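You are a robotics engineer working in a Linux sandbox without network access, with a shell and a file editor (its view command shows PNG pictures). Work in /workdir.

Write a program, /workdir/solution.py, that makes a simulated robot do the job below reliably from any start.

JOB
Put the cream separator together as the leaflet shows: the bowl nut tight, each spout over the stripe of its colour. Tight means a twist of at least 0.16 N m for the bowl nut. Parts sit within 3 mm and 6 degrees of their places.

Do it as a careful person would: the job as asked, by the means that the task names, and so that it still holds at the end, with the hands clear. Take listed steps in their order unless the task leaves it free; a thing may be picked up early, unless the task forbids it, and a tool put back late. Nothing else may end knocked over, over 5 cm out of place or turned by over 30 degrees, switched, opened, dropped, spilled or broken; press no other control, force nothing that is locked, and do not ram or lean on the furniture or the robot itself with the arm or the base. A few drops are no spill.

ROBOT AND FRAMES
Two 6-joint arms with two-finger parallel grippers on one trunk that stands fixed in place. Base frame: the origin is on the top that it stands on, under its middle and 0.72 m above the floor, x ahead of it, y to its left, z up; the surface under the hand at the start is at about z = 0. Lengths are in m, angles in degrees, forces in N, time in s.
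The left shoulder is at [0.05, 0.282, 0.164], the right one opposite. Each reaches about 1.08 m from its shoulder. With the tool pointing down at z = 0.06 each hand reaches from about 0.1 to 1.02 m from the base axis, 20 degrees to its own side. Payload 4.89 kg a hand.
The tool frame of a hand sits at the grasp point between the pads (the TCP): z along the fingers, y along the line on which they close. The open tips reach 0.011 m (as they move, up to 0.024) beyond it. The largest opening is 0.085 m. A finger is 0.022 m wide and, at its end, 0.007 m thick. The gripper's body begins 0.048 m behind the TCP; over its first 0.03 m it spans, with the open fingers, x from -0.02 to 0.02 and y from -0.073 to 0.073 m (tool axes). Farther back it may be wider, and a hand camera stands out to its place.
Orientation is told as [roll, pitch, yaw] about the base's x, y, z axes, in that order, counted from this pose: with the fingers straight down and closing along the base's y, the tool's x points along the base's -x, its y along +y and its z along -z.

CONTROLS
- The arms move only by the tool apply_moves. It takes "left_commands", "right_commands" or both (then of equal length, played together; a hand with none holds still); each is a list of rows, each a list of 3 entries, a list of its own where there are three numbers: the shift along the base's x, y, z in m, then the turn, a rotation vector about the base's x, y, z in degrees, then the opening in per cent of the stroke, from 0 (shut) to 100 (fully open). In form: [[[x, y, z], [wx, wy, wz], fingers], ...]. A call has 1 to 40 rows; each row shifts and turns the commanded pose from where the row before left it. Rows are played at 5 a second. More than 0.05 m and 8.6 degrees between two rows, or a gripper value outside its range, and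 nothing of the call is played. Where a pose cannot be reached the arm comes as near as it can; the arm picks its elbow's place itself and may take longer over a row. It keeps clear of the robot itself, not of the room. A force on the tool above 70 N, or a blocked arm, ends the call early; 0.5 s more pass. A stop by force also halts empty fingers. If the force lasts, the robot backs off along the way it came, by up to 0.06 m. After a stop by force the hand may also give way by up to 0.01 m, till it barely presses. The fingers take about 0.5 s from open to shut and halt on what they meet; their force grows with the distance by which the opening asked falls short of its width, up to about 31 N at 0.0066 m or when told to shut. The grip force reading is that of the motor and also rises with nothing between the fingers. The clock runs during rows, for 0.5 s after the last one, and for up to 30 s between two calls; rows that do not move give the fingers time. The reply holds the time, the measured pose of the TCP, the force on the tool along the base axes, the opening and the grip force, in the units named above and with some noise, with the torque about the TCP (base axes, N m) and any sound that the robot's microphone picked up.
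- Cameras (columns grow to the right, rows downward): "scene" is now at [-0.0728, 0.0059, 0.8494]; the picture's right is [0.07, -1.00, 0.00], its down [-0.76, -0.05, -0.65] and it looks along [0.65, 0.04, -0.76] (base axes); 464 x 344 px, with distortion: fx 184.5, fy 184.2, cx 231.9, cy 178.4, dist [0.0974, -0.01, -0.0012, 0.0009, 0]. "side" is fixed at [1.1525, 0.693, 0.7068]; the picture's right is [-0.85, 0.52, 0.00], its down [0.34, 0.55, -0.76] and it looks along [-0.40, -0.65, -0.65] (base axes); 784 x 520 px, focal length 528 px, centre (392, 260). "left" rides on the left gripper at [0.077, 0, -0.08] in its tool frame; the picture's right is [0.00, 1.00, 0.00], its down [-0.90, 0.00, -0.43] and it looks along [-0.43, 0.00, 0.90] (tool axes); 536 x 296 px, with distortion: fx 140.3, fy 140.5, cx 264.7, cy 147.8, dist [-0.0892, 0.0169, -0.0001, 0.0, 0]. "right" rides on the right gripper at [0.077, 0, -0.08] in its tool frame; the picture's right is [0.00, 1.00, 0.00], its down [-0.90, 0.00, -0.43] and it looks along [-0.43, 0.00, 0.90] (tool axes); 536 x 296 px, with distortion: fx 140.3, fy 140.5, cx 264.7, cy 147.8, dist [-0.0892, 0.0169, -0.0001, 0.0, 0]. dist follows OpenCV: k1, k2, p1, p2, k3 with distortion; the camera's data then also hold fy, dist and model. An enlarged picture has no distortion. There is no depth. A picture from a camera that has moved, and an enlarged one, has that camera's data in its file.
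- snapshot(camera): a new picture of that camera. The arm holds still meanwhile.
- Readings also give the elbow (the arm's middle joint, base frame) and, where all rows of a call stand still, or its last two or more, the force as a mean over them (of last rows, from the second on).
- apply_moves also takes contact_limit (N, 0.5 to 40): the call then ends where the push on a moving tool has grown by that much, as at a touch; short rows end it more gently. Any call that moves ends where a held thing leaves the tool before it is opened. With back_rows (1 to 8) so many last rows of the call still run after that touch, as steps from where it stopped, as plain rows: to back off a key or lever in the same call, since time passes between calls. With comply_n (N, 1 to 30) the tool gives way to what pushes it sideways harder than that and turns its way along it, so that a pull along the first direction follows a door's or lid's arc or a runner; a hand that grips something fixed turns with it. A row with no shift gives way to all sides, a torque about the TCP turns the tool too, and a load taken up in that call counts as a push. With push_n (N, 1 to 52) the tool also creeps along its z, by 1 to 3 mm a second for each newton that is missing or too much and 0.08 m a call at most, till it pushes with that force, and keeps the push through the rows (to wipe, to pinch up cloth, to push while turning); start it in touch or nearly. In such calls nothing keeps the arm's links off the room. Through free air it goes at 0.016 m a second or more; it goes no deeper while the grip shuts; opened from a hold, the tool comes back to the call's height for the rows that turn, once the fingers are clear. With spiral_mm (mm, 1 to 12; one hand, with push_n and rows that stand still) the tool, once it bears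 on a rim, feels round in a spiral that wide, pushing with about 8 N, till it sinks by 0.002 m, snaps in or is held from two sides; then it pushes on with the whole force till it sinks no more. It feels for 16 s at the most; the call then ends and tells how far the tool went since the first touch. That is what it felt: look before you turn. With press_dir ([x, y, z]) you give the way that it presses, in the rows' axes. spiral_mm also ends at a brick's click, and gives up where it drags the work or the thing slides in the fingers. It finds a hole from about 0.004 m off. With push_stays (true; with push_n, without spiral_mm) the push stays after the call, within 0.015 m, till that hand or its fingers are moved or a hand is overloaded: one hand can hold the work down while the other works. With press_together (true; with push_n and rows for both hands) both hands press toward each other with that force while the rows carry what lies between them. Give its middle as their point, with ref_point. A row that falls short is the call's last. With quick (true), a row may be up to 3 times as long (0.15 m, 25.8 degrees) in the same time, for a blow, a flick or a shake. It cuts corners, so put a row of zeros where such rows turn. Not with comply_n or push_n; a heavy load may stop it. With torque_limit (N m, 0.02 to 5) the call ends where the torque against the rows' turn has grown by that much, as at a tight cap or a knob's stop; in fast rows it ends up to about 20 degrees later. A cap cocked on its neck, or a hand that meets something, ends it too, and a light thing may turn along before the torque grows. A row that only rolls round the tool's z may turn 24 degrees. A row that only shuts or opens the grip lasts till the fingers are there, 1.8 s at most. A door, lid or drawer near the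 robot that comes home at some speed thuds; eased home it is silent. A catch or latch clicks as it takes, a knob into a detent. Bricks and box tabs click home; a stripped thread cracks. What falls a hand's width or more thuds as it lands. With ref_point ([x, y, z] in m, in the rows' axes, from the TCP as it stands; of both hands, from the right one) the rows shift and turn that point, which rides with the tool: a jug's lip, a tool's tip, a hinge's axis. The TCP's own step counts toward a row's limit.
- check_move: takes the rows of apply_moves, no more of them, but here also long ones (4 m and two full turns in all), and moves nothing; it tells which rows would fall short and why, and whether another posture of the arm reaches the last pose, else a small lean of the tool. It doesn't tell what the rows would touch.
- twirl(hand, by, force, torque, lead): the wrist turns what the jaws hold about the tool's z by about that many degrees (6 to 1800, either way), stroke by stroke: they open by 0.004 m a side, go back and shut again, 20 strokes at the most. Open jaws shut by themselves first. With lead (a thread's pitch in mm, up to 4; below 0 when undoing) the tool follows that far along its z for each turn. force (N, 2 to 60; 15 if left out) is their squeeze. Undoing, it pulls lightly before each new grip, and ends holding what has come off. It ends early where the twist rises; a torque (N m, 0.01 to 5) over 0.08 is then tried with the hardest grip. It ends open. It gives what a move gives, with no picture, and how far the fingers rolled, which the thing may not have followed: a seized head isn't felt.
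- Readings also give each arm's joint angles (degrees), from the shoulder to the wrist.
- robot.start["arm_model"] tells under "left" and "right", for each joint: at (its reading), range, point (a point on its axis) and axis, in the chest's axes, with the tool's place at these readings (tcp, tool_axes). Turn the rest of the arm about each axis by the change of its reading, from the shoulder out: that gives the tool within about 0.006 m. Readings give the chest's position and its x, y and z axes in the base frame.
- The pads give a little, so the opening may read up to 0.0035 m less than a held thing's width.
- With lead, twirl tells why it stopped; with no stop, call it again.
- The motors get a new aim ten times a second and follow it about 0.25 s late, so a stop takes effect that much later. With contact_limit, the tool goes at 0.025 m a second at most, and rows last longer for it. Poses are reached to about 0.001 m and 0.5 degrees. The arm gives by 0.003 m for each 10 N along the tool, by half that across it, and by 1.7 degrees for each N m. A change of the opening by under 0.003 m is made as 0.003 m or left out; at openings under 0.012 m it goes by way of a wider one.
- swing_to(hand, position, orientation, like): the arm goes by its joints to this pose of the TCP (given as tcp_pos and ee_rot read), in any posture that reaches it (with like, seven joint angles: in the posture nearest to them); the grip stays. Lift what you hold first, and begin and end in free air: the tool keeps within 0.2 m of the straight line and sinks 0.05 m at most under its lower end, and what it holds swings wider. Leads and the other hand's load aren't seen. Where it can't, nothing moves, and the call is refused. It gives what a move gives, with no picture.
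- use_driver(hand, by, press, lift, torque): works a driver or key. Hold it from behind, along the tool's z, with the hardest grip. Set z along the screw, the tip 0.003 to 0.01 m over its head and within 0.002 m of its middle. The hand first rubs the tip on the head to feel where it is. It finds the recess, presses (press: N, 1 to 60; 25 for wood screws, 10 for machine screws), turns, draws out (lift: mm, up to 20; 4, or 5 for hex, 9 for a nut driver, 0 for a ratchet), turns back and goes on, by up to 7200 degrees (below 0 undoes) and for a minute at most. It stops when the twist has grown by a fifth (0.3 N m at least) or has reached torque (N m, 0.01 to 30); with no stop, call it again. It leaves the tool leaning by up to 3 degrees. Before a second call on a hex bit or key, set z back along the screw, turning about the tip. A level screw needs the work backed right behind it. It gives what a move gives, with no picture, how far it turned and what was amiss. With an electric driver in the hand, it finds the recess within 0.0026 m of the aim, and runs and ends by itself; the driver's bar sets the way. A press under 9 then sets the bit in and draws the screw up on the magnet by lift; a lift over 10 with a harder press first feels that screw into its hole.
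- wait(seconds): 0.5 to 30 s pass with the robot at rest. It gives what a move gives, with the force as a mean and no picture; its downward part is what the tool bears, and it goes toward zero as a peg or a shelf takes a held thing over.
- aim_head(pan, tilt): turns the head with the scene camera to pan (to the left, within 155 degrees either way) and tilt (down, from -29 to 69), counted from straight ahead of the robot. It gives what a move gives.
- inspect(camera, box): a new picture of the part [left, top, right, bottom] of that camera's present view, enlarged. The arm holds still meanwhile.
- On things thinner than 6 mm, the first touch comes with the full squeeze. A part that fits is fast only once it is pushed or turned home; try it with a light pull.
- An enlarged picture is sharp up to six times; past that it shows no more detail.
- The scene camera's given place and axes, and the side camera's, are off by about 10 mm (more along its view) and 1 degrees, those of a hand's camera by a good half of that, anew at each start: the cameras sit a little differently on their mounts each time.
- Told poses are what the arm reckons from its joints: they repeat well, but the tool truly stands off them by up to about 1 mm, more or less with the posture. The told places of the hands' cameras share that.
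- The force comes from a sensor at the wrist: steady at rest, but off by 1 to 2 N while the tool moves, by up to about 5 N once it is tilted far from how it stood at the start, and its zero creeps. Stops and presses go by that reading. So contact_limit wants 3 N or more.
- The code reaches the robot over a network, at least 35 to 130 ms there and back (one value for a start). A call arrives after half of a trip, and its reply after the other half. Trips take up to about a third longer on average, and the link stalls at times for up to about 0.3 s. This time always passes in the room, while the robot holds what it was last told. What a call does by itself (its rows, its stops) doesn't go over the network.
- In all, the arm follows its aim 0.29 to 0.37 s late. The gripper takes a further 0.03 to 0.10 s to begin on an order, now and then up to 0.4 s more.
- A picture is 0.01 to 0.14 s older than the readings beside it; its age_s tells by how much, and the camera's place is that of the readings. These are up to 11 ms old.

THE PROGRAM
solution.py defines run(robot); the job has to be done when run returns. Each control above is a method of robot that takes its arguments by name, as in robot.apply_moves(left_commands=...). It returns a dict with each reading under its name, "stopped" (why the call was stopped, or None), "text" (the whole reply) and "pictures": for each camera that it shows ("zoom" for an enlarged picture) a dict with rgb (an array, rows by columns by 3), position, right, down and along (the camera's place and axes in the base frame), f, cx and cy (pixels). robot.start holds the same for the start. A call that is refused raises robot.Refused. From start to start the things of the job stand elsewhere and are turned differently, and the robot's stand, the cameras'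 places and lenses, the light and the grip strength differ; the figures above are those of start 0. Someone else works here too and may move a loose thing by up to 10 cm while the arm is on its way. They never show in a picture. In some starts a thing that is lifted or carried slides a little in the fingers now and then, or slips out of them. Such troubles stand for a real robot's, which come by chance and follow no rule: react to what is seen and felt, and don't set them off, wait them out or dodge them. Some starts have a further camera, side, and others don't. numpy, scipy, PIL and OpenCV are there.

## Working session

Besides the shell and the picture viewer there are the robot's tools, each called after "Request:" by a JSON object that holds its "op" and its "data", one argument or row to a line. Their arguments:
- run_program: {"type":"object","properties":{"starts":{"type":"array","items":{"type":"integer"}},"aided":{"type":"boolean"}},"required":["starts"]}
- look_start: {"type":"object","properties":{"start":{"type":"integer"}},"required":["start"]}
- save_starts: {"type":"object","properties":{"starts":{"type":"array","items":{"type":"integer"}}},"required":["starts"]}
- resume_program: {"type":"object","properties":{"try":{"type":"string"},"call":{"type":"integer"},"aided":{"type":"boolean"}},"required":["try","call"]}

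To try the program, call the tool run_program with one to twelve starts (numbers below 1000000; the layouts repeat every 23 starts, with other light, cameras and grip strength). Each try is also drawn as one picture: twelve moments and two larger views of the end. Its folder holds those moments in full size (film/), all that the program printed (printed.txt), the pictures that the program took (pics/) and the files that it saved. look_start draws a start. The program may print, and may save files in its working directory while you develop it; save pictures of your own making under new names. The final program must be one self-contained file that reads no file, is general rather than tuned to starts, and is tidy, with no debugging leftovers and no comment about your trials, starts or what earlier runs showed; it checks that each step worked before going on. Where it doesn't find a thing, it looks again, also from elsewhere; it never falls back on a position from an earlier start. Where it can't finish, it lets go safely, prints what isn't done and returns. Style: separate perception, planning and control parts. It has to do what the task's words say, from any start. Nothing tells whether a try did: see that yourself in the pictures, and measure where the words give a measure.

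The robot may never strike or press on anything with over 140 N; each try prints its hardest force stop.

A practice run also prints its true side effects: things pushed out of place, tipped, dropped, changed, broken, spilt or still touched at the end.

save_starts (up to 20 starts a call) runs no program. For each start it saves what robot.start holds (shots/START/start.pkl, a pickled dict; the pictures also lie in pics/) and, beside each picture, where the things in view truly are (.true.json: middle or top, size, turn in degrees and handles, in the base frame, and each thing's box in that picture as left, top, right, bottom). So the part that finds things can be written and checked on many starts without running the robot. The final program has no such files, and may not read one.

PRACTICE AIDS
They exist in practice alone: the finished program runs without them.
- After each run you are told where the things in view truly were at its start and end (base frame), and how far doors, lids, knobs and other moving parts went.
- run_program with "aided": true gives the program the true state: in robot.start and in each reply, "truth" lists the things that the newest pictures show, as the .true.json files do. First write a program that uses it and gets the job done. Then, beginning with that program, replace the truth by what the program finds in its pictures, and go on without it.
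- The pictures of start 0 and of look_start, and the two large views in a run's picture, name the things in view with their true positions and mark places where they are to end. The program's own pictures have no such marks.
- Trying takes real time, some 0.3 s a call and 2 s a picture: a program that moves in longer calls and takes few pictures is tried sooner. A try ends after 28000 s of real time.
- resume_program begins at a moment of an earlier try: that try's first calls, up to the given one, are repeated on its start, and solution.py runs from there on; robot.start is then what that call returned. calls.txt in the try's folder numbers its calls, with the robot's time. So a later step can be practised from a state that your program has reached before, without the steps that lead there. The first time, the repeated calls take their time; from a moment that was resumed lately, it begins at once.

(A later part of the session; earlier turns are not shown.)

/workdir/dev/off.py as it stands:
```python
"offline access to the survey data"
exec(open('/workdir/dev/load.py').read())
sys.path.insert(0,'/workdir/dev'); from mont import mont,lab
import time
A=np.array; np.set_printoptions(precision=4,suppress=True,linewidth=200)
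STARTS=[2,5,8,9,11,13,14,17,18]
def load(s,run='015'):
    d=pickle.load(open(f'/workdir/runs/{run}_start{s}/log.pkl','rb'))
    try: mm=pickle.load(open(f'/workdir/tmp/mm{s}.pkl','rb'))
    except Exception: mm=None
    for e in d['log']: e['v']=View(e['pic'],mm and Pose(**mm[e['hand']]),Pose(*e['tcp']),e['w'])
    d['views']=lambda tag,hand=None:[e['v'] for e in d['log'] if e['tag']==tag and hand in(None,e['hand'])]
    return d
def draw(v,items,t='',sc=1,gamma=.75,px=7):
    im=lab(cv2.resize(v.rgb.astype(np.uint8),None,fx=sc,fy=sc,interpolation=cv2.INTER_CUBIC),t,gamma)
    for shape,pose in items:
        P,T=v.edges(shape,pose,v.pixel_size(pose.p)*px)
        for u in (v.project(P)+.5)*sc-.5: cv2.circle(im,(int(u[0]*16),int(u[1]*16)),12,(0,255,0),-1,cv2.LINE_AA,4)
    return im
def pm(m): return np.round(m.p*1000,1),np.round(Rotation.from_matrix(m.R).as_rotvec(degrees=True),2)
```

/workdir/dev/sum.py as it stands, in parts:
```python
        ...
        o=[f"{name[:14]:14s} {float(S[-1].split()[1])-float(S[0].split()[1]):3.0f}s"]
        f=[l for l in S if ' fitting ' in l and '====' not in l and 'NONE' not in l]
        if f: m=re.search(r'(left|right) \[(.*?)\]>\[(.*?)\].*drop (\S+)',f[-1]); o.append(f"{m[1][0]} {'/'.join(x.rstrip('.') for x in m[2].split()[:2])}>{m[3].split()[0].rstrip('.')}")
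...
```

Request:
{"op": "run_program", "data": {
  "starts": [53,56,57,60,63,64,51,38,39,42,35],
  "aided": true
}}

```text
start 53: the program ran to its end; ended at 249 s after 120 calls; force stops 0; side effects: sep ring is still touched; picture: runs/023_start53/film.png
truly, at the start (base frame, m): bowl foot middle [0.651, -0.21, 0.058], turned 90.0 degrees; brass distributor middle [0.906, -0.175, 0.039], turned 90.0 degrees; cone disc middle [0.921, -0.435, 0.03], turned 90.0 degrees; cone disc middle [0.921, -0.345, 0.03], turned 90.0 degrees; rubber ring middle [0.656, -0.435, 0.025], turned 90.0 degrees; cone disc middle [0.921, -0.255, 0.03], turned 90.0 degrees; cone disc middle [0.836, -0.435, 0.03], turned 90.0 degrees; cone disc middle [0.836, -0.345, 0.03], turned 90.0 degrees; bowl hood middle [0.656, -0.32, 0.042], turned 90.0 degrees; cone disc middle [0.836, -0.255, 0.03], turned 90.0 degrees; cone disc middle [0.751, -0.435, 0.03], turned 90.0 degrees; cone disc middle [0.751, -0.345, 0.03], turned 90.0 degrees; milk tank middle [0.693, 0.378, 0.05], turned 5.0 degrees; green top cone middle [0.751, -0.255, 0.036], turned 90.0 degrees; blue milk spout middle [0.76, 0.089, 0.053], turned 0.0 degrees; tap stopper middle [0.6, -0.096, 0.018], turned 127.0 degrees
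truly, at the end (base frame, m): bowl foot middle [0.721, -0.061, 0.134], turned 90.0 degrees; brass distributor middle [0.906, -0.175, 0.039], turned 90.0 degrees; cone disc middle [0.921, -0.435, 0.03], turned 90.0 degrees; cone disc middle [0.921, -0.345, 0.03], turned 90.0 degrees; rubber ring middle [0.657, -0.434, 0.186], turned 86.0 degrees; cone disc middle [0.921, -0.255, 0.03], turned 90.0 degrees; cone disc middle [0.836, -0.435, 0.03], turned 90.0 degrees; cone disc middle [0.836, -0.345, 0.03], turned 90.0 degrees; bowl hood middle [0.632, -0.18, 0.042], turned 90.0 degrees; cone disc middle [0.836, -0.255, 0.03], turned 90.0 degrees; cone disc middle [0.751, -0.435, 0.03], turned 90.0 degrees; cone disc middle [0.751, -0.345, 0.03], turned 90.0 degrees; milk tank middle [0.693, 0.378, 0.05], turned 5.0 degrees; green top cone middle [0.751, -0.255, 0.036], turned 90.0 degrees; blue milk spout middle [0.761, 0.09, 0.053], turned 0.0 degrees; tap stopper middle [0.601, -0.097, 0.018], turned 127.0 degrees
fitting the rubber ring: it has slid too far in the fingers
fitting the rubber ring: it has slid too far in the fingers
fitting the rubber ring: it has slid too far in the fingers
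fitting the rubber ring: it has slid too far in the fingers
fitting the rubber ring: it has slid too far in the fingers
fitting the rubber ring: it has slid too far in the fingers
Giving up: fitting the rubber ring failed again and again
withdrawing the hands: it has slid too far in the fingers
Not done: the rubber ring is not fitted; the distributor is not fitted; the cone disc is not fitted; the green top cone is not fitted; the bowl hood is not fitted; the bowl nut is not fitted; the blue spout is not fitted; the yellow spout is not fitted; the float chamber is not fitted; the float is not fitted; the milk tank is not fitted; the stopper is not fitted; the nut is not tight.
dev: 120 calls, 249 s, cpu 81

start 56: the program ran to its end; ended at 1018 s after 581 calls; force stops 0; side effects: none; picture: runs/023_start56/film.png
truly, at the start (base frame, m): bowl foot middle [0.651, -0.261, 0.058], turned 90.0 degrees; brass distributor middle [0.848, -0.224, 0.039], turned 112.0 degrees; cone disc middle [0.921, -0.485, 0.03], turned 90.0 degrees; cone disc middle [0.921, -0.395, 0.03], turned 90.0 degrees; rubber ring middle [0.656, -0.485, 0.025], turned 90.0 degrees; cone disc middle [0.921, -0.305, 0.03], turned 90.0 degrees; cone disc middle [0.836, -0.485, 0.03], turned 90.0 degrees; cone disc middle [0.836, -0.395, 0.03], turned 90.0 degrees; bowl hood middle [0.648, -0.387, 0.042], turned -148.0 degrees; cone disc middle [0.836, -0.305, 0.03], turned 90.0 degrees; cone disc middle [0.751, -0.485, 0.03], turned 90.0 degrees; cone disc middle [0.751, -0.395, 0.03], turned 90.0 degrees; milk tank middle [0.711, 0.322, 0.05], turned 123.0 degrees; green top cone middle [0.751, -0.305, 0.036], turned 90.0 degrees; blue milk spout middle [0.698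, 0.044, 0.053], turned -168.0 degrees; tap stopper middle [0.579, 0.151, 0.016], turned 76.0 degrees
truly, at the end (base frame, m): bowl foot middle [0.72, -0.11, 0.134], turned 86.0 degrees; brass distributor middle [0.72, -0.109, 0.135], turned 108.0 degrees; cone disc middle [0.72, -0.109, 0.135], turned 57.0 degrees; cone disc middle [0.72, -0.109, 0.129], turned 86.0 degrees; rubber ring middle [0.72, -0.111, 0.104], turned 144.0 degrees; cone disc middle [0.721, -0.11, 0.119], turned 85.0 degrees; cone disc middle [0.7, -0.229, 0.018], turned -101.0 degrees; cone disc middle [0.72, -0.11, 0.125], turned 87.0 degrees; bowl hood middle [0.721, -0.111, 0.139], turned -151.0 degrees; cone disc middle [0.721, -0.11, 0.116], turned 85.0 degrees; cone disc middle [0.72, -0.109, 0.132], turned 115.0 degrees; cone disc middle [0.721, -0.109, 0.122], turned 85.0 degrees; milk tank middle [0.721, -0.109, 0.266], turned 48.0 degrees; green top cone middle [0.721, -0.109, 0.144], turned 86.0 degrees; blue milk spout middle [0.722, -0.145, 0.123], turned -90.0 degrees; tap stopper middle [0.722, -0.109, 0.278], turned 64.0 degrees
fitting the rubber ring: it has slid too far in the fingers
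fitting the rubber ring: the rubber ring is not where it was
fitting the cone disc: it slipped out of the fingers
fitting the float chamber: it does not sit right
fitting the float: it does not sit right
The separator is together.
dev: 581 calls, 1018 s, cpu 186

start 57: the program ran to its end; ended at 801 s after 421 calls; force stops 0; side effects: sep plug is still touched; picture: runs/023_start57/film.png
truly, at the start (base frame, m): bowl foot middle [0.651, -0.261, 0.058], turned 90.0 degrees; brass distributor middle [0.838, -0.188, 0.039], turned 101.0 degrees; cone disc middle [0.921, -0.485, 0.03], turned 90.0 degrees; cone disc middle [0.921, -0.395, 0.03], turned 90.0 degrees; rubber ring middle [0.656, -0.486, 0.025], turned 90.0 degrees; cone disc middle [0.921, -0.305, 0.03], turned 90.0 degrees; cone disc middle [0.836, -0.485, 0.03], turned 90.0 degrees; cone disc middle [0.836, -0.395, 0.03], turned 90.0 degrees; bowl hood middle [0.668, -0.369, 0.042], turned -170.0 degrees; cone disc middle [0.836, -0.305, 0.03], turned 90.0 degrees; cone disc middle [0.751, -0.485, 0.03], turned 90.0 degrees; cone disc middle [0.751, -0.395, 0.03], turned 90.0 degrees; milk tank middle [0.709, 0.293, 0.05], turned 6.0 degrees; green top cone middle [0.751, -0.305, 0.036], turned 90.0 degrees; blue milk spout middle [0.75, 0.048, 0.053], turned 168.0 degrees; tap stopper middle [0.592, -0.007, 0.019], turned -31.0 degrees
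truly, at the end (base frame, m): bowl foot middle [0.722, -0.11, 0.134], turned 87.0 degrees; brass distributor middle [0.721, -0.11, 0.135], turned 98.0 degrees; cone disc middle [0.721, -0.109, 0.138], turned 84.0 degrees; cone disc middle [0.721, -0.109, 0.129], turned 87.0 degrees; rubber ring middle [0.722, -0.111, 0.104], turned 122.0 degrees; cone disc middle [0.721, -0.11, 0.119], turned 85.0 degrees; cone disc middle [0.722, -0.109, 0.135], turned 86.0 degrees; cone disc middle [0.721, -0.109, 0.125], turned 87.0 degrees; bowl hood middle [0.722, -0.111, 0.139], turned -171.0 degrees; cone disc middle [0.721, -0.109, 0.116], turned 87.0 degrees; cone disc middle [0.721, -0.109, 0.132], turned 86.0 degrees; cone disc middle [0.721, -0.11, 0.122], turned 87.0 degrees; milk tank middle [0.709, 0.293, 0.05], turned 6.0 degrees; green top cone middle [0.722, -0.11, 0.147], turned 87.0 degrees; blue milk spout middle [0.75, 0.048, 0.053], turned 168.0 degrees; tap stopper middle [0.632, -0.23, 0.044], turned 177.0 degrees
fitting the rubber ring: it has slid too far in the fingers
fitting the bowl nut: the stopper has been moved
fitting the blue spout: it has slid too far in the fingers
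fitting the blue spout: there is no free way to carry it
fitting the blue spout: there is no free way to carry it
fitting the blue spout: there is no free way to carry it
fitting the blue spout: there is no free way to carry it
fitting the blue spout: there is no free way to carry it
fitting the blue spout: there is no free way to carry it
Giving up: fitting the blue spout failed again and again
withdrawing the hands: there is no free way to carry it
Not done: the blue spout is not fitted; the yellow spout is not fitted; the float chamber is not fitted; the float is not fitted; the milk tank is not fitted; the stopper is not fitted.
dev: 421 calls, 800 s, cpu 168

start 60: the program ran to its end; ended at 995 s after 526 calls; force stops 0; side effects: none; picture: runs/023_start60/film.png
truly, at the start (base frame, m): bowl foot middle [0.651, -0.26, 0.058], turned 90.0 degrees; brass distributor middle [0.906, -0.225, 0.039], turned 90.0 degrees; cone disc middle [0.921, -0.485, 0.03], turned 90.0 degrees; cone disc middle [0.921, -0.395, 0.03], turned 90.0 degrees; rubber ring middle [0.656, -0.485, 0.025], turned 90.0 degrees; cone disc middle [0.921, -0.305, 0.03], turned 90.0 degrees; cone disc middle [0.836, -0.485, 0.03], turned 90.0 degrees; cone disc middle [0.836, -0.395, 0.03], turned 90.0 degrees; bowl hood middle [0.656, -0.37, 0.042], turned 90.0 degrees; cone disc middle [0.836, -0.305, 0.03], turned 90.0 degrees; cone disc middle [0.751, -0.485, 0.03], turned 90.0 degrees; cone disc middle [0.751, -0.395, 0.03], turned 90.0 degrees; milk tank middle [0.741, 0.315, 0.05], turned -85.0 degrees; green top cone middle [0.751, -0.305, 0.036], turned 90.0 degrees; blue milk spout middle [0.679, 0.141, 0.053], turned 169.0 degrees; tap stopper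 middle [0.573, 0.022, 0.015], turned 140.0 degrees
truly, at the end (base frame, m): bowl foot middle [0.72, -0.11, 0.134], turned 86.0 degrees; brass distributor middle [0.719, -0.11, 0.135], turned 86.0 degrees; cone disc middle [0.718, -0.109, 0.138], turned 116.0 degrees; cone disc middle [0.718, -0.11, 0.129], turned 86.0 degrees; rubber ring middle [0.72, -0.11, 0.104], turned 115.0 degrees; cone disc middle [0.719, -0.11, 0.119], turned 86.0 degrees; cone disc middle [0.718, -0.109, 0.135], turned 99.0 degrees; cone disc middle [0.719, -0.11, 0.125], turned 86.0 degrees; bowl hood middle [0.719, -0.109, 0.139], turned 92.0 degrees; cone disc middle [0.719, -0.11, 0.116], turned 86.0 degrees; cone disc middle [0.718, -0.109, 0.132], turned 101.0 degrees; cone disc middle [0.719, -0.109, 0.122], turned 86.0 degrees; milk tank middle [0.721, -0.11, 0.266], turned -160.0 degrees; green top cone middle [0.718, -0.11, 0.147], turned 86.0 degrees; blue milk spout middle [0.721, -0.145, 0.123], turned -90.0 degrees; tap stopper middle [0.721, -0.111, 0.277], turned -27.0 degrees
fitting the bowl hood: the bowl hood is not where it was
fitting the stopper: it cannot be lined up with its place
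The separator is together.
dev: 526 calls, 995 s, cpu 157

start 63: the program ran to its end; ended at 938 s after 484 calls; force stops 0; side effects: none; picture: runs/023_start63/film.png
truly, at the start (base frame, m): bowl foot middle [0.655, -0.303, 0.058], turned 59.0 degrees; brass distributor middle [0.84, -0.249, 0.039], turned -152.0 degrees; cone disc middle [0.921, -0.536, 0.03], turned 90.0 degrees; cone disc middle [0.921, -0.446, 0.03], turned 90.0 degrees; rubber ring middle [0.656, -0.536, 0.025], turned 90.0 degrees; cone disc middle [0.921, -0.356, 0.03], turned 90.0 degrees; cone disc middle [0.836, -0.536, 0.03], turned 90.0 degrees; cone disc middle [0.836, -0.446, 0.03], turned 90.0 degrees; bowl hood middle [0.656, -0.421, 0.042], turned 90.0 degrees; cone disc middle [0.836, -0.356, 0.03], turned 90.0 degrees; cone disc middle [0.751, -0.536, 0.03], turned 90.0 degrees; cone disc middle [0.751, -0.446, 0.03], turned 90.0 degrees; milk tank middle [0.665, 0.246, 0.05], turned -16.0 degrees; green top cone middle [0.751, -0.356, 0.036], turned 90.0 degrees; blue milk spout middle [0.76, -0.011, 0.053], turned 0.0 degrees; tap stopper middle [0.575, 0.097, 0.015], turned -138.0 degrees
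truly, at the end (base frame, m): bowl foot middle [0.721, -0.161, 0.134], turned 54.0 degrees; brass distributor middle [0.721, -0.162, 0.135], turned -157.0 degrees; cone disc middle [0.721, -0.161, 0.138], turned 85.0 degrees; cone disc middle [0.721, -0.161, 0.129], turned 85.0 degrees; rubber ring middle [0.721, -0.162, 0.104], turned 98.0 degrees; cone disc middle [0.722, -0.161, 0.119], turned 85.0 degrees; cone disc middle [0.721, -0.161, 0.135], turned 100.0 degrees; cone disc middle [0.722, -0.162, 0.125], turned 85.0 degrees; bowl hood middle [0.721, -0.163, 0.139], turned 85.0 degrees; cone disc middle [0.722, -0.162, 0.116], turned 85.0 degrees; cone disc middle [0.721, -0.161, 0.132], turned 100.0 degrees; cone disc middle [0.722, -0.162, 0.122], turned 86.0 degrees; milk tank middle [0.721, -0.161, 0.266], turned -16.0 degrees; green top cone middle [0.722, -0.161, 0.147], turned 85.0 degrees; blue milk spout middle [0.719, -0.196, 0.123], turned -92.0 degrees; tap stopper middle [0.721, -0.161, 0.278], turned 11.0 degrees
The separator is together.
dev: 484 calls, 938 s, cpu 171

start 64: the program ran to its end; ended at 933 s after 497 calls; force stops 0; side effects: none; picture: runs/023_start64/film.png
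truly, at the start (base frame, m): bowl foot middle [0.701, -0.361, 0.058], turned 90.0 degrees; brass distributor middle [0.894, -0.326, 0.039], turned -166.0 degrees; cone disc middle [0.971, -0.586, 0.03], turned 90.0 degrees; cone disc middle [0.971, -0.496, 0.03], turned 90.0 degrees; rubber ring middle [0.706, -0.586, 0.025], turned 90.0 degrees; cone disc middle [0.971, -0.406, 0.03], turned 90.0 degrees; cone disc middle [0.886, -0.586, 0.03], turned 90.0 degrees; cone disc middle [0.886, -0.496, 0.03], turned 90.0 degrees; bowl hood middle [0.716, -0.459, 0.042], turned 173.0 degrees; cone disc middle [0.886, -0.406, 0.03], turned 90.0 degrees; cone disc middle [0.801, -0.586, 0.03], turned 90.0 degrees; cone disc middle [0.801, -0.496, 0.03], turned 90.0 degrees; milk tank middle [0.724, 0.129, 0.05], turned -19.0 degrees; green top cone middle [0.801, -0.406, 0.036], turned 90.0 degrees; blue milk spout middle [0.81, -0.061, 0.053], turned 0.0 degrees; tap stopper middle [0.687, -0.067, 0.019], turned 60.0 degrees
truly, at the end (base frame, m): bowl foot middle [0.771, -0.211, 0.134], turned 89.0 degrees; brass distributor middle [0.771, -0.211, 0.135], turned -167.0 degrees; cone disc middle [0.771, -0.211, 0.138], turned 89.0 degrees; cone disc middle [0.77, -0.211, 0.129], turned 89.0 degrees; rubber ring middle [0.772, -0.21, 0.104], turned 93.0 degrees; cone disc middle [0.771, -0.211, 0.119], turned 89.0 degrees; cone disc middle [0.77, -0.211, 0.135], turned 89.0 degrees; cone disc middle [0.771, -0.21, 0.125], turned 89.0 degrees; bowl hood middle [0.772, -0.211, 0.139], turned 171.0 degrees; cone disc middle [0.771, -0.21, 0.116], turned 88.0 degrees; cone disc middle [0.77, -0.211, 0.132], turned 89.0 degrees; cone disc middle [0.771, -0.21, 0.122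], turned 89.0 degrees; milk tank middle [0.772, -0.211, 0.266], turned -19.0 degrees; green top cone middle [0.77, -0.211, 0.147], turned 89.0 degrees; blue milk spout middle [0.77, -0.245, 0.123], turned -92.0 degrees; tap stopper middle [0.772, -0.211, 0.278], turned 34.0 degrees
fitting the blue spout: it stands otherwise than it seemed to
The separator is together.
dev: 497 calls, 933 s, cpu 150

start 51: the program ran to its end; ended at 864 s after 472 calls; force stops 0; side effects: none; picture: runs/023_start51/film.png
truly, at the start (base frame, m): bowl foot middle [0.651, -0.211, 0.058], turned 90.0 degrees; brass distributor middle [0.906, -0.176, 0.039], turned 90.0 degrees; cone disc middle [0.921, -0.436, 0.03], turned 90.0 degrees; cone disc middle [0.921, -0.346, 0.03], turned 90.0 degrees; rubber ring middle [0.656, -0.436, 0.025], turned 90.0 degrees; cone disc middle [0.921, -0.256, 0.03], turned 90.0 degrees; cone disc middle [0.836, -0.436, 0.03], turned 90.0 degrees; cone disc middle [0.836, -0.346, 0.03], turned 90.0 degrees; bowl hood middle [0.656, -0.321, 0.042], turned 90.0 degrees; cone disc middle [0.836, -0.256, 0.03], turned 90.0 degrees; cone disc middle [0.751, -0.436, 0.03], turned 90.0 degrees; cone disc middle [0.751, -0.346, 0.03], turned 90.0 degrees; milk tank middle [0.652, 0.339, 0.05], turned -161.0 degrees; green top cone middle [0.751, -0.256, 0.036], turned 90.0 degrees; blue milk spout middle [0.76, 0.089, 0.053], turned 0.0 degrees; tap stopper middle [0.573, 0.186, 0.015], turned 129.0 degrees
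truly, at the end (base frame, m): bowl foot middle [0.721, -0.061, 0.134], turned 87.0 degrees; brass distributor middle [0.721, -0.061, 0.135], turned 87.0 degrees; cone disc middle [0.721, -0.06, 0.138], turned 87.0 degrees; cone disc middle [0.721, -0.06, 0.129], turned 87.0 degrees; rubber ring middle [0.72, -0.061, 0.104], turned 114.0 degrees; cone disc middle [0.721, -0.06, 0.119], turned 86.0 degrees; cone disc middle [0.721, -0.06, 0.135], turned 87.0 degrees; cone disc middle [0.72, -0.06, 0.125], turned 87.0 degrees; bowl hood middle [0.72, -0.062, 0.139], turned 87.0 degrees; cone disc middle [0.72, -0.061, 0.116], turned 87.0 degrees; cone disc middle [0.72, -0.061, 0.132], turned 87.0 degrees; cone disc middle [0.72, -0.06, 0.122], turned 87.0 degrees; milk tank middle [0.72, -0.062, 0.266], turned -160.0 degrees; green top cone middle [0.721, -0.061, 0.147], turned 79.0 degrees; blue milk spout middle [0.72, -0.095, 0.123], turned -90.0 degrees; tap stopper middle [0.72, -0.062, 0.278], turned 109.0 degrees
fitting the float: the float is not where it was
The separator is together.
dev: 472 calls, 864 s, cpu 139

start 38: the program ran to its end; ended at 928 s after 491 calls; force stops 0; side effects: none; picture: runs/023_start38/film.png
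truly, at the start (base frame, m): bowl foot middle [0.701, -0.361, 0.058], turned 90.0 degrees; brass distributor middle [0.926, -0.332, 0.039], turned 163.0 degrees; cone disc middle [0.971, -0.586, 0.03], turned 90.0 degrees; cone disc middle [0.971, -0.496, 0.03], turned 90.0 degrees; rubber ring middle [0.706, -0.586, 0.025], turned 90.0 degrees; cone disc middle [0.971, -0.406, 0.03], turned 90.0 degrees; cone disc middle [0.886, -0.586, 0.03], turned 90.0 degrees; cone disc middle [0.886, -0.496, 0.03], turned 90.0 degrees; bowl hood middle [0.711, -0.459, 0.042], turned -171.0 degrees; cone disc middle [0.886, -0.406, 0.03], turned 90.0 degrees; cone disc middle [0.801, -0.586, 0.03], turned 90.0 degrees; cone disc middle [0.801, -0.496, 0.03], turned 90.0 degrees; milk tank middle [0.737, 0.153, 0.05], turned -87.0 degrees; green top cone middle [0.801, -0.406, 0.036], turned 90.0 degrees; blue milk spout middle [0.81, -0.061, 0.053], turned 0.0 degrees; tap stopper middle [0.653, -0.202, 0.018], turned 130.0 degrees
truly, at the end (base frame, m): bowl foot middle [0.77, -0.21, 0.134], turned 87.0 degrees; brass distributor middle [0.77, -0.21, 0.135], turned 161.0 degrees; cone disc middle [0.77, -0.211, 0.138], turned 88.0 degrees; cone disc middle [0.77, -0.211, 0.129], turned 87.0 degrees; rubber ring middle [0.77, -0.211, 0.104], turned 89.0 degrees; cone disc middle [0.77, -0.211, 0.119], turned 88.0 degrees; cone disc middle [0.77, -0.21, 0.135], turned 88.0 degrees; cone disc middle [0.77, -0.21, 0.125], turned 86.0 degrees; bowl hood middle [0.771, -0.209, 0.139], turned -172.0 degrees; cone disc middle [0.77, -0.211, 0.116], turned 88.0 degrees; cone disc middle [0.77, -0.211, 0.132], turned 88.0 degrees; cone disc middle [0.77, -0.211, 0.122], turned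 87.0 degrees; milk tank middle [0.771, -0.21, 0.266], turned -87.0 degrees; green top cone middle [0.77, -0.21, 0.147], turned 88.0 degrees; blue milk spout middle [0.771, -0.245, 0.123], turned -89.0 degrees; tap stopper middle [0.772, -0.21, 0.278], turned 27.0 degrees
The separator is together.
dev: 491 calls, 928 s, cpu 151

start 39: the program ran to its end; ended at 1249 s after 568 calls; force stops 0; side effects: none; picture: runs/023_start39/film.png
truly, at the start (base frame, m): bowl foot middle [0.718, -0.344, 0.058], turned 90.0 degrees; brass distributor middle [0.902, -0.315, 0.039], turned -13.0 degrees; cone disc middle [0.971, -0.585, 0.03], turned 90.0 degrees; cone disc middle [0.971, -0.495, 0.03], turned 90.0 degrees; rubber ring middle [0.706, -0.585, 0.025], turned 90.0 degrees; cone disc middle [0.971, -0.405, 0.03], turned 90.0 degrees; cone disc middle [0.886, -0.585, 0.03], turned 90.0 degrees; cone disc middle [0.886, -0.495, 0.03], turned 90.0 degrees; bowl hood middle [0.706, -0.471, 0.042], turned 90.0 degrees; cone disc middle [0.886, -0.405, 0.03], turned 90.0 degrees; cone disc middle [0.801, -0.585, 0.03], turned 90.0 degrees; cone disc middle [0.801, -0.495, 0.03], turned 90.0 degrees; milk tank middle [0.714, 0.195, 0.05], turned -91.0 degrees; green top cone middle [0.801, -0.405, 0.036], turned 90.0 degrees; blue milk spout middle [0.81, -0.061, 0.053], turned 0.0 degrees; tap stopper middle [0.644, -0.078, 0.019], turned 169.0 degrees
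truly, at the end (base frame, m): bowl foot middle [0.77, -0.21, 0.134], turned 89.0 degrees; brass distributor middle [0.77, -0.21, 0.135], turned -15.0 degrees; cone disc middle [0.77, -0.21, 0.138], turned 82.0 degrees; cone disc middle [0.77, -0.21, 0.129], turned 89.0 degrees; rubber ring middle [0.771, -0.21, 0.104], turned 91.0 degrees; cone disc middle [0.77, -0.21, 0.119], turned 89.0 degrees; cone disc middle [0.77, -0.21, 0.135], turned 88.0 degrees; cone disc middle [0.771, -0.21, 0.125], turned 88.0 degrees; bowl hood middle [0.771, -0.21, 0.139], turned 91.0 degrees; cone disc middle [0.771, -0.211, 0.116], turned 88.0 degrees; cone disc middle [0.771, -0.21, 0.132], turned 89.0 degrees; cone disc middle [0.77, -0.211, 0.122], turned 89.0 degrees; milk tank middle [0.771, -0.21, 0.266], turned -92.0 degrees; green top cone middle [0.77, -0.21, 0.147], turned 89.0 degrees; blue milk spout middle [0.77, -0.245, 0.123], turned -90.0 degrees; tap stopper middle [0.684, -0.121, 0.019], turned 107.0 degrees
fitting the yellow spout: it slipped out of the fingers
fitting the stopper: it stands otherwise than it seemed to
fitting the stopper: no hand can take it from where it is
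fitting the stopper: it stands otherwise than it seemed to
fitting the stopper: no hand can take it from where it is
fitting the stopper: the stopper is not where it was
Giving up: fitting the stopper failed again and again
Not done: the stopper is not fitted.
dev: 568 calls, 1249 s, cpu 320

start 42: the program ran to its end; ended at 927 s after 526 calls; force stops 0; side effects: none; picture: runs/023_start42/film.png
truly, at the start (base frame, m): bowl foot middle [0.701, -0.361, 0.058], turned 90.0 degrees; brass distributor middle [0.952, -0.317, 0.039], turned 178.0 degrees; cone disc middle [0.971, -0.585, 0.03], turned 90.0 degrees; cone disc middle [0.971, -0.495, 0.03], turned 90.0 degrees; rubber ring middle [0.706, -0.586, 0.025], turned 90.0 degrees; cone disc middle [0.971, -0.405, 0.03], turned 90.0 degrees; cone disc middle [0.886, -0.585, 0.03], turned 90.0 degrees; cone disc middle [0.886, -0.495, 0.03], turned 90.0 degrees; bowl hood middle [0.706, -0.487, 0.042], turned -42.0 degrees; cone disc middle [0.886, -0.405, 0.03], turned 90.0 degrees; cone disc middle [0.801, -0.585, 0.03], turned 90.0 degrees; cone disc middle [0.801, -0.495, 0.03], turned 90.0 degrees; milk tank middle [0.709, 0.183, 0.05], turned 171.0 degrees; green top cone middle [0.801, -0.406, 0.036], turned 90.0 degrees; blue milk spout middle [0.81, -0.061, 0.053], turned 0.0 degrees; tap stopper middle [0.65, -0.071, 0.018], turned 124.0 degrees
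truly, at the end (base frame, m): bowl foot middle [0.771, -0.21, 0.134], turned 85.0 degrees; brass distributor middle [0.77, -0.21, 0.135], turned 173.0 degrees; cone disc middle [0.771, -0.21, 0.138], turned 83.0 degrees; cone disc middle [0.77, -0.21, 0.129], turned 85.0 degrees; rubber ring middle [0.77, -0.21, 0.104], turned 90.0 degrees; cone disc middle [0.77, -0.21, 0.119], turned 85.0 degrees; cone disc middle [0.77, -0.21, 0.135], turned 85.0 degrees; cone disc middle [0.77, -0.21, 0.125], turned 85.0 degrees; bowl hood middle [0.77, -0.211, 0.139], turned -43.0 degrees; cone disc middle [0.77, -0.21, 0.116], turned 85.0 degrees; cone disc middle [0.77, -0.21, 0.132], turned 85.0 degrees; cone disc middle [0.77, -0.21, 0.122], turned 85.0 degrees; milk tank middle [0.772, -0.212, 0.266], turned 171.0 degrees; green top cone middle [0.77, -0.21, 0.147], turned 84.0 degrees; blue milk spout middle [0.771, -0.246, 0.123], turned -90.0 degrees; tap stopper middle [0.773, -0.213, 0.278], turned 177.0 degrees
The separator is together.
dev: 526 calls, 927 s, cpu 144

start 35: the program ran to its end; ended at 265 s after 137 calls; force stops 0; side effects: none; picture: runs/023_start35/film.png
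truly, at the start (base frame, m): bowl foot middle [0.614, -0.234, 0.058], turned -3.0 degrees; brass distributor middle [0.859, -0.215, 0.039], turned -2.0 degrees; cone disc middle [0.871, -0.485, 0.03], turned 90.0 degrees; cone disc middle [0.871, -0.395, 0.03], turned 90.0 degrees; rubber ring middle [0.606, -0.486, 0.025], turned 90.0 degrees; cone disc middle [0.871, -0.305, 0.03], turned 90.0 degrees; cone disc middle [0.786, -0.485, 0.03], turned 90.0 degrees; cone disc middle [0.786, -0.395, 0.03], turned 90.0 degrees; bowl hood middle [0.612, -0.37, 0.042], turned 90.0 degrees; cone disc middle [0.786, -0.305, 0.03], turned 90.0 degrees; cone disc middle [0.701, -0.486, 0.03], turned 90.0 degrees; cone disc middle [0.701, -0.396, 0.03], turned 90.0 degrees; milk tank middle [0.671, 0.234, 0.05], turned 90.0 degrees; green top cone middle [0.701, -0.306, 0.036], turned 90.0 degrees; blue milk spout middle [0.711, 0.039, 0.053], turned 0.0 degrees; tap stopper middle [0.547, 0.111, 0.019], turned -171.0 degrees
truly, at the end (base frame, m): bowl foot middle [0.614, -0.234, 0.058], turned -3.0 degrees; brass distributor middle [0.859, -0.215, 0.039], turned -2.0 degrees; cone disc middle [0.871, -0.485, 0.03], turned 90.0 degrees; cone disc middle [0.871, -0.395, 0.03], turned 90.0 degrees; rubber ring middle [0.606, -0.486, 0.025], turned 90.0 degrees; cone disc middle [0.871, -0.305, 0.03], turned 90.0 degrees; cone disc middle [0.786, -0.485, 0.03], turned 90.0 degrees; cone disc middle [0.786, -0.395, 0.03], turned 90.0 degrees; bowl hood middle [0.617, -0.368, 0.042], turned 89.0 degrees; cone disc middle [0.786, -0.305, 0.03], turned 90.0 degrees; cone disc middle [0.701, -0.486, 0.03], turned 90.0 degrees; cone disc middle [0.701, -0.396, 0.03], turned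 90.0 degrees; milk tank middle [0.671, 0.234, 0.05], turned 90.0 degrees; green top cone middle [0.701, -0.306, 0.036], turned 90.0 degrees; blue milk spout middle [0.711, 0.039, 0.053], turned 0.0 degrees; tap stopper middle [0.547, 0.111, 0.019], turned -171.0 degrees
fitting the bowl foot: the bowl foot is not where it was
fitting the bowl foot: it is not in sight
fitting the bowl foot: no hand can take it from where it is
fitting the bowl foot: the left arm stopped short: out of reach
fitting the bowl foot: the left arm stopped short: out of reach
fitting the bowl foot: the left arm stopped short: out of reach
fitting the bowl foot: the left arm stopped short: out of reach
Giving up: fitting the bowl foot failed again and again
Not done: the bowl foot is not fitted; the rubber ring is not fitted; the distributor is not fitted; the cone disc is not fitted; the green top cone is not fitted; the bowl hood is not fitted; the bowl nut is not fitted; the blue spout is not fitted; the yellow spout is not fitted; the float chamber is not fitted; the float is not fitted; the milk tank is not fitted; the stopper is not fitted; the nut is not tight.
dev: 137 calls, 265 s, cpu 73
```

```bash
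cd /workdir; sed -n '/==== 1 /,$p' runs/023_start53/dev.txt | grep -v "fitting .* NONE" | cut -c1-190 | head -70
```

```text
  67  142.7 ==== 1 fitting the rubber ring
  67  142.7 relay rubber ring NONE [11.9s]
  67  142.7 fitting rubber ring right [-90.  48.   0.]>[-45.  48.  -0.] from (656.2,-436.3,20.7) drop 0.008 c0.0,1.7 [2.6s]
  67  142.7 fitting rubber ring right [-90.  48.   0.]>[-45.  48.  -0.] from (656.2,-436.3,20.7) drop 0.008 c0.0,1.7 [2.6s]
  67  142.7 fitting bowl hood right [15. -0.  0.]>[15. -0.  0.] from (631.1,-180.7,10.0) drop 0.000 c0.0,0.0 [0.7s]
  67  142.7 clearing bowl hood right [0. 0. 0.]>[ 0. -0.  0.] from (655.9,-320.8,9.8) drop 0.000 c0.0,0.0 [6.3s]
  68  163.3     r 1 (720.6,-61.1,196.9) [15.1 -0.1 -0.1] w54.9 F[1.0, -0.3, -1.0] Mz-0.02 
  69  166.3     r 11 (655.7,-320.9,199.1) [0.1 0.1 0.2] w54.9 F[0.1, -0.2, -0.3] Mz-0.02 
  70  166.3   L14 confirm HOOD s0.75 n629 d(-0.6,0.0,-0.1) a0.0 tilt0.0 | true(0.8,0.8,0.5) tilt 0
  71  166.3   L15 confirm RING s0.78 n128 d(0.1,0.2,-0.3) a0.0 tilt0.0 | true(-0.3,1.1,2.2) tilt 0
  71  166.3   L16 confirm DISC s0.71 n68 d(0.7,0.5,-0.9) a0.0 tilt0.0 | true(-0.0,-0.5,-0.6) tilt 0
  71  166.3   L17 confirm DISC s0.79 n85 d(0.2,0.2,-0.1) a0.0 tilt0.0 | true(0.1,0.0,-0.0) tilt 0
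  71  166.3   L18 confirm TOP_CONE s0.80 n67 d(0.6,0.7,-0.9) a0.0 tilt0.0 | true(-0.3,-0.3,1.9) tilt 0
  71  166.3   L19 confirm DISC s0.78 n62 d(0.8,0.8,-1.0) a0.0 tilt0.0 | true(-0.7,-0.4,0.7) tilt 0
  72  171.5     r 20c (656.6,-321.1,107.9) [-0.4 -0.4  0.1] w54.9 F[0.8, -0.5, -0.3] Mz0.0 
  73  171.5   L20 confirm HOOD s0.77 n583 d(-0.1,0.1,0.3) a0.0 tilt0.0 | true(0.9,0.7,0.2) tilt 0
  74  174.1     r 8c (655.0,-320.6,88.5) [ 0.1  0.2 -0.4] w54.9 F[1.1, 0.0, 0.2] Mz-0.01 
  75  175.2     r 1 (655.0,-320.7,88.5) [ 0.1  0.2 -0.3] w38.7 F[1.2, -0.7, 0.1] Mz0.0 
  76  177.4     r 7 (654.8,-320.4,198.9) [ 0.1  0.1 -0.4] w38.7 F[0.6, -0.9, -1.7] Mz-0.03 
  77  179.2     r 5 (631.5,-180.8,199.3) [0.1 0.1 0. ] w38.7 F[0.6, -0.5, -1.3] Mz-0.01 
  78  179.2   L21 find_held HOOD s0.81 n473 d(-0.3,0.4,-1.1) a0.5 tilt0.4 | true(0.6,-0.4,0.7) tilt 0
  79  184.1     r 19c (631.6,-181.0,109.2) [0.1 0.1 0. ] w38.7 F[0.3, -0.5, -1.1] Mz-0.01 
  80  184.1   L22 find_held HOOD s0.78 n474 d(0.2,-0.1,0.2) a0.1 tilt0.4 | true(1.3,-0.1,0.6) tilt 0
  81  186.7     r 8c (630.8,-180.6,88.6) [-0.4  0.1 -0.5] w38.7 F[0.6, 0.2, 0.2] Mz0.0 STOP
  82  187.9     r 1 (630.8,-180.6,88.5) [-0.4  0.1 -0.5] w55.1 F[0.5, -0.1, -0.3] Mz-0.01 
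  83  190.0     r 7 (630.4,-180.2,199.8) [-0.4  0.2 -0.5] w55.6 F[0.1, -0.6, -0.9] Mz-0.03 
  83  190.0 fitting rubber ring right [-90.  48.   0.]>[-45.  48.  -0.] from (656.2,-436.3,20.7) drop 0.008 c0.0,1.7 [3.1s]
  84  194.3     r 1 (630.4,-180.2,199.6) [-0.4  0.2 -0.5] w15.6 F[0.0, -0.4, -0.9] Mz-0.03 
  85  197.9     r 14 (689.2,-425.6,147.5) [-90.1  48.    0.2] w15.6 F[2.1, -0.3, -0.7] Mz-0.28 
  86  197.9   L23 confirm RING s0.79 n484 d(-1.0,0.5,0.9) a0.0 tilt0.0 | true(0.7,0.8,1.0) tilt 0
  87  197.9   L24 confirm DISC s0.72 n101 d(0.3,-1.0,-2.5) a0.0 tilt0.0 | true(0.4,1.0,1.0) tilt 0
  87  197.9   L25 confirm DISC s0.70 n100 d(1.3,-0.6,-2.9) a0.0 tilt0.0 | true(-0.9,1.1,2.0) tilt 0
  87  197.9   L26 confirm DISC s0.78 n88 d(-0.9,0.1,-0.7) a0.0 tilt0.0 | true(1.2,0.2,0.6) tilt 0
  88  203.1     r 20c (688.1,-425.9,64.4) [-89.8  48.1  -0.4] w15.1 F[2.5, -1.0, 0.3] Mz-0.31 
  89  203.1   L27 confirm RING s0.69 n468 d(0.0,0.2,0.3) a0.0 tilt0.0 | true(0.7,0.6,0.7) tilt 0
  90  205.5     r 7c (688.0,-424.9,44.6) [-90.1  48.    0.2] w15.1 F[3.3, -0.9, 0.4] Mz-0.4 
  91  206.7     r 1 (688.0,-424.9,44.5) [-90.1  48.    0.2] w5.7 F[3.0, -1.0, 0.3] Mz-0.36 
  92  208.9     r 7 (687.8,-424.8,147.6) [-90.1  48.    0.2] w5.7 F[2.8, -1.1, -0.9] Mz-0.37 
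  93  212.8     r 14 (735.7,-29.8,213.0) [-44.9  47.8  -0.3] w5.7 F[3.4, -0.5, -0.3] Mz-0.3 
  94  212.8   L28 find_held RING s0.38 n364 d(3.2,1.4,-1.5) a4.0 tilt4.2 | true(-5.2,0.2,3.7) tilt 3
  95  217.4     r 18c (732.8,-31.0,140.7) [-45.2  48.1   0.1] w5.7 F[3.0, -0.1, 0.0] Mz-0.28 
  96  217.4   L29 find_held RING s0.46 n277 d(-0.0,14.4,0.1) a2.6 tilt6.5 | true(-4.5,-14.0,3.1) tilt 3
  97  217.4   L30 sight_stack STACK s0.57 n1020 d(0.8,-0.8,-0.3) a0.0 tilt0.0
  97  217.4 !!!! it has slid too far in the fingers
  97  217.4 refuge rubber ring right [-90.  48.   0.]>[-90.  48.   0.] from (656.2,-436.3,20.7) drop 0.000 c0.0,0.0 [0.1s]
  98  220.0     r 5 (732.8,-31.3,221.0) [-45.1  48.1   0.1] w5.7 F[3.0, -0.8, -1.0] Mz-0.25 
  99  223.4     r 13 (689.0,-425.8,147.9) [-90.   47.8  -0.1] w5.7 F[2.5, -0.7, 0.1] Mz-0.29 
 100  223.4   L31 find_held RING s0.44 n338 d(5.0,5.2,0.5) a0.2 tilt6.8 | true(-18.7,-11.6,3.3) tilt 3
 101  229.2     r 24c (670.4,-439.0,66.3) [-90.1  50.9   0.4] w5.7 F[2.7, -0.5, 0.0] Mz-0.34 
 102  229.2   L32 find_held RING s0.50 n426 d(0.8,2.8,-1.8) a3.7 tilt7.5 | true(-19.1,-13.8,6.0) tilt 4
 103  231.0     r 4c (669.6,-439.4,66.9) [-90.2  54.3   0.5] w5.7 F[3.8, -0.3, 0.0] Mz-0.5 
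 104  231.0   L33 find_held RING s0.32 n373 d(-3.9,-1.9,2.5) a3.7 tilt1.0 | true(-15.5,-12.3,4.1) tilt 7
 104  231.0   L34 find_held RING s0.75 n314 d(0.6,-1.1,-14.1) a5.0 tilt9.0 | true(-19.9,-12.7,20.8) tilt 7
 105  233.8     r 7c (668.8,-435.7,81.8) [-90.3  59.1   0.8] w5.7 F[3.4, -0.9, -1.1] Mz-0.47 
 106  233.8   L35 find_held RING s0.34 n427 d(-0.5,1.2,-1.7) a3.2 tilt7.4 | true(-19.8,-11.3,22.8) tilt 11
 106  233.8   L36 find_held RING s0.81 n381 d(-12.1,-5.2,-7.6) a5.7 tilt9.9 | true(-8.1,-4.8,28.6) tilt 11
 107  236.7     r 7c (680.4,-424.8,88.8) [-90.2  65.1   0.6] w5.7 F[3.5, -0.6, -0.2] Mz-0.52 
 108  236.7   L37 find_held RING s0.19 n134 d(6.7,-1.0,-2.5) a0.4 tilt3.5 | true(-14.2,-1.0,32.1) tilt 17
 108  236.7   L38 find_held RING s0.82 n428 d(1.1,0.9,-15.0) a5.0 tilt8.9 | true(-8.6,-2.7,44.6) tilt 17
 108  236.7 !!!! it has slid too far in the fingers
 108  236.7 refuge rubber ring right [-90.  48.   0.]>[-90.  48.   0.] from (656.2,-436.3,20.7) drop 0.000 c0.0,0.0 [0.1s]
 109  239.6     r 6 (680.4,-424.8,184.7) [-90.1  65.1   0.6] w5.7 F[3.4, -0.6, -0.7] Mz-0.52 
 110  241.1     r 4 (689.2,-426.2,195.7) [-90.2  48.    0.1] w5.7 F[2.7, 0.1, -0.4] Mz-0.36 
 111  241.1   L39 find_held RING s0.81 n407 d(-2.7,4.2,-1.9) a4.2 tilt30.2 | true(-5.3,-19.3,44.0) tilt 4
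 111  241.1 !!!! it has slid too far in the fingers
 111  241.1 refuge rubber ring right [-90.  48.   0.]>[-90.  48.   0.] from (656.2,-436.3,20.7) drop 0.000 c0.0,0.0 [0.1s]
 112  242.7     r 2 (689.2,-425.2,195.6) [-90.2  48.1   0.1] w5.7 F[3.0, -0.1, -0.3] Mz-0.39 
 113  242.7   L40 find_held RING s0.80 n428 d(-2.1,-1.1,-1.0) a0.0 tilt30.1 | true(-3.2,-18.1,45.2) tilt 4
 113  242.7 !!!! it has slid too far in the fingers
 113  242.7 refuge rubber ring right [-90.  48.   0.]>[-90.  48.   0.] from (656.2,-436.3,20.7) drop 0.000 c0.0,0.0 [0.1s]
```

```bash
cd /workdir; python3 dev/sum.py '023_start*' '^1 rubber' | cut -c1-330
```

```text
## 023_start35
## 023_start38
1 rubber ring   33s r -90/-48>-90 H.79(-0.2,-1.1,1.6)a2.5 H.77(0.1,-0.2,0.1)a0.7 S.60(1.1,-0.9,0.1) =L24 .89(-0.3,0.6,0.1)t2.5 T(-0.4,-1.1,0.8)t0
## 023_start39
1 rubber ring   33s r -90/-48>-90 H.87(0.7,-1.4,2.2)a3.8 H.84(-0.1,-0.2,0.2)a1.6 S.58(0.2,-0.7,-0.0) =L24 .92(0.3,1.1,0.2)t1.1 T(-1.6,-0.6,0.7)t0
## 023_start42
1 rubber ring   32s r -90/-48>-90 H.81(1.3,-2.6,3.5)a3.7 H.78(0.1,-0.1,-0.2)a1.1 S.57(0.8,-0.8,0.3) ^ =L22 .93(0.5,0.6,-0.8)t1.7 T(-1.2,-0.1,1.7)t0
## 023_start51
1 rubber ring   30s r 75/-48>105 H.79(-0.1,1.4,-0.0)a0.7 H.65(-0.4,0.4,-0.0)a0.3 S.52(-0.5,-0.8,-0.8) =L22 .78(-0.4,-0.4,1.0)t0.8 T(0.2,1.5,-0.1)t0
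## 023_start53Traceback (most recent call last):
  File "/workdir/dev/sum.py", line 10, in <module>
    if f: m=re.search(r'(left|right) \[(.*?)\]>\[(.*?)\].*drop (\S+)',f[-1]); o.append(f"{m[1][0]} {'/'.join(x.rstrip('.') for x in m[2].split()[:2])}>{m[3].split()[0].rstrip('.')}")
                                                                                          ~^^^
TypeError: 'NoneType' object is not subscriptable
```

```bash
cd /workdir; sed -i "s/f=\[l for l in S if ' fitting ' in l and '====' not in l and 'NONE' not in l\]/f=[l for l in S if ' fitting ' in l and '====' not in l and '!!!!' not in l and 'NONE' not in l]/" dev/sum.py; python3 dev/sum.py '023_start5[67]' '^1 rubber' | cut -c1-700;  python3 dev/sum.py '023_start6*' '^1 rubber' | cut -c1-330; python3 dev/rep.py 023_start53 28 29 31 32 34 40
```

```text
## 023_start56
1 rubber ring  126s r 30/-48>90 RELAY H.76(0.5,0.8,0.2)a0.1 H.75(0.2,0.4,-0.3)a0.1 ^ H.45(3.3,7.5,-0.5)a4.3 ! it has slid too far in t H.63(1.2,-5.4,4.1)a0.5 H.60(-4.3,-6.0,0.1)a0.5 H.61(-1.4,-2.2,-1.2)a1.4 H.62(-2.9,-3.1,-0.1)a0.2 H.62(-1.7,-1.6,-0.3)a0.1 ^ ! the rubber ring is not w H.81(0.1,2.1,0.2)a1.2 H.68(0.0,-0.1,0.2)a0.3 S.69(0.2,-0.0,-0.1) =L44 .93(-0.7,-0.1,-0.2)t1.5 T(0.2,-1.1,1.1)t0
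## 023_start57
1 rubber ring  109s r -90/48>-45 RELAY H.72(-0.2,0.4,-0.3)a0.3 H.71(-0.0,0.4,0.2)a0.1 ^ H.36(0.7,6.9,1.6)a0.7 ! it has slid too far in t H.56(-1.6,3.9,0.9)a1.2 H.63(-1.4,-2.2,-0.4)a0.2 H.65(-1.2,-1.3,-0.2)a0.2 H.65(-0.4,-0.7,0.0)a0.1 ^ H.69(-0.8,2.6,-0.0)a0.2 H.72(-0.2,0.0,-0.3)a0.1 S.52(-0.1,0.0,-0.3) =L41 .76(1.0,-0.3,-0.3)t0.1 T(0.2,-0.2,1.2)t0
## 023_start60
1 rubber ring   61s r 75/-48>105 RELAY H.88(-1.4,0.6,-0.8)a1.3 H.89(-0.1,0.3,-0.1)a0.3 ^ H.75(-1.2,1.4,1.4)a2.5 H.65(-0.3,1.0,1.5)a2.9 S.55(-0.3,-0.7,-0.7) H.69(-0.0,-1.5,-2.7)a3.3 S.43(0.6,0.0,-1.6) H.69(0.2,-0.5,-0.1)a0.5 S.58(-0.2,-0.2,-0.7) =L34 .87(-0.6,0.4,0.2)t1.7 T(2.0,0.5,0.7)t0
## 023_start63
1 rubber ring   31s r 75/-48>90 H.77(0.1,0.9,2.1)a1.2 H.74(-0.1,-0.4,-0.2)a0.3 S.60(-0.5,-1.0,0.0) =L24 .91(0.4,0.1,1.0)t0.4 T(-0.7,2.1,-0.1)t0
## 023_start64
1 rubber ring   33s r -90/-48>-90 H.83(-0.2,-2.9,2.9)a2.5 H.80(0.2,0.0,-0.0)a0.6 S.64(0.7,-0.2,0.0) =L22 .91(0.9,-0.1,-0.1)t0.5 T(-0.0,1.0,1.0)t0
```

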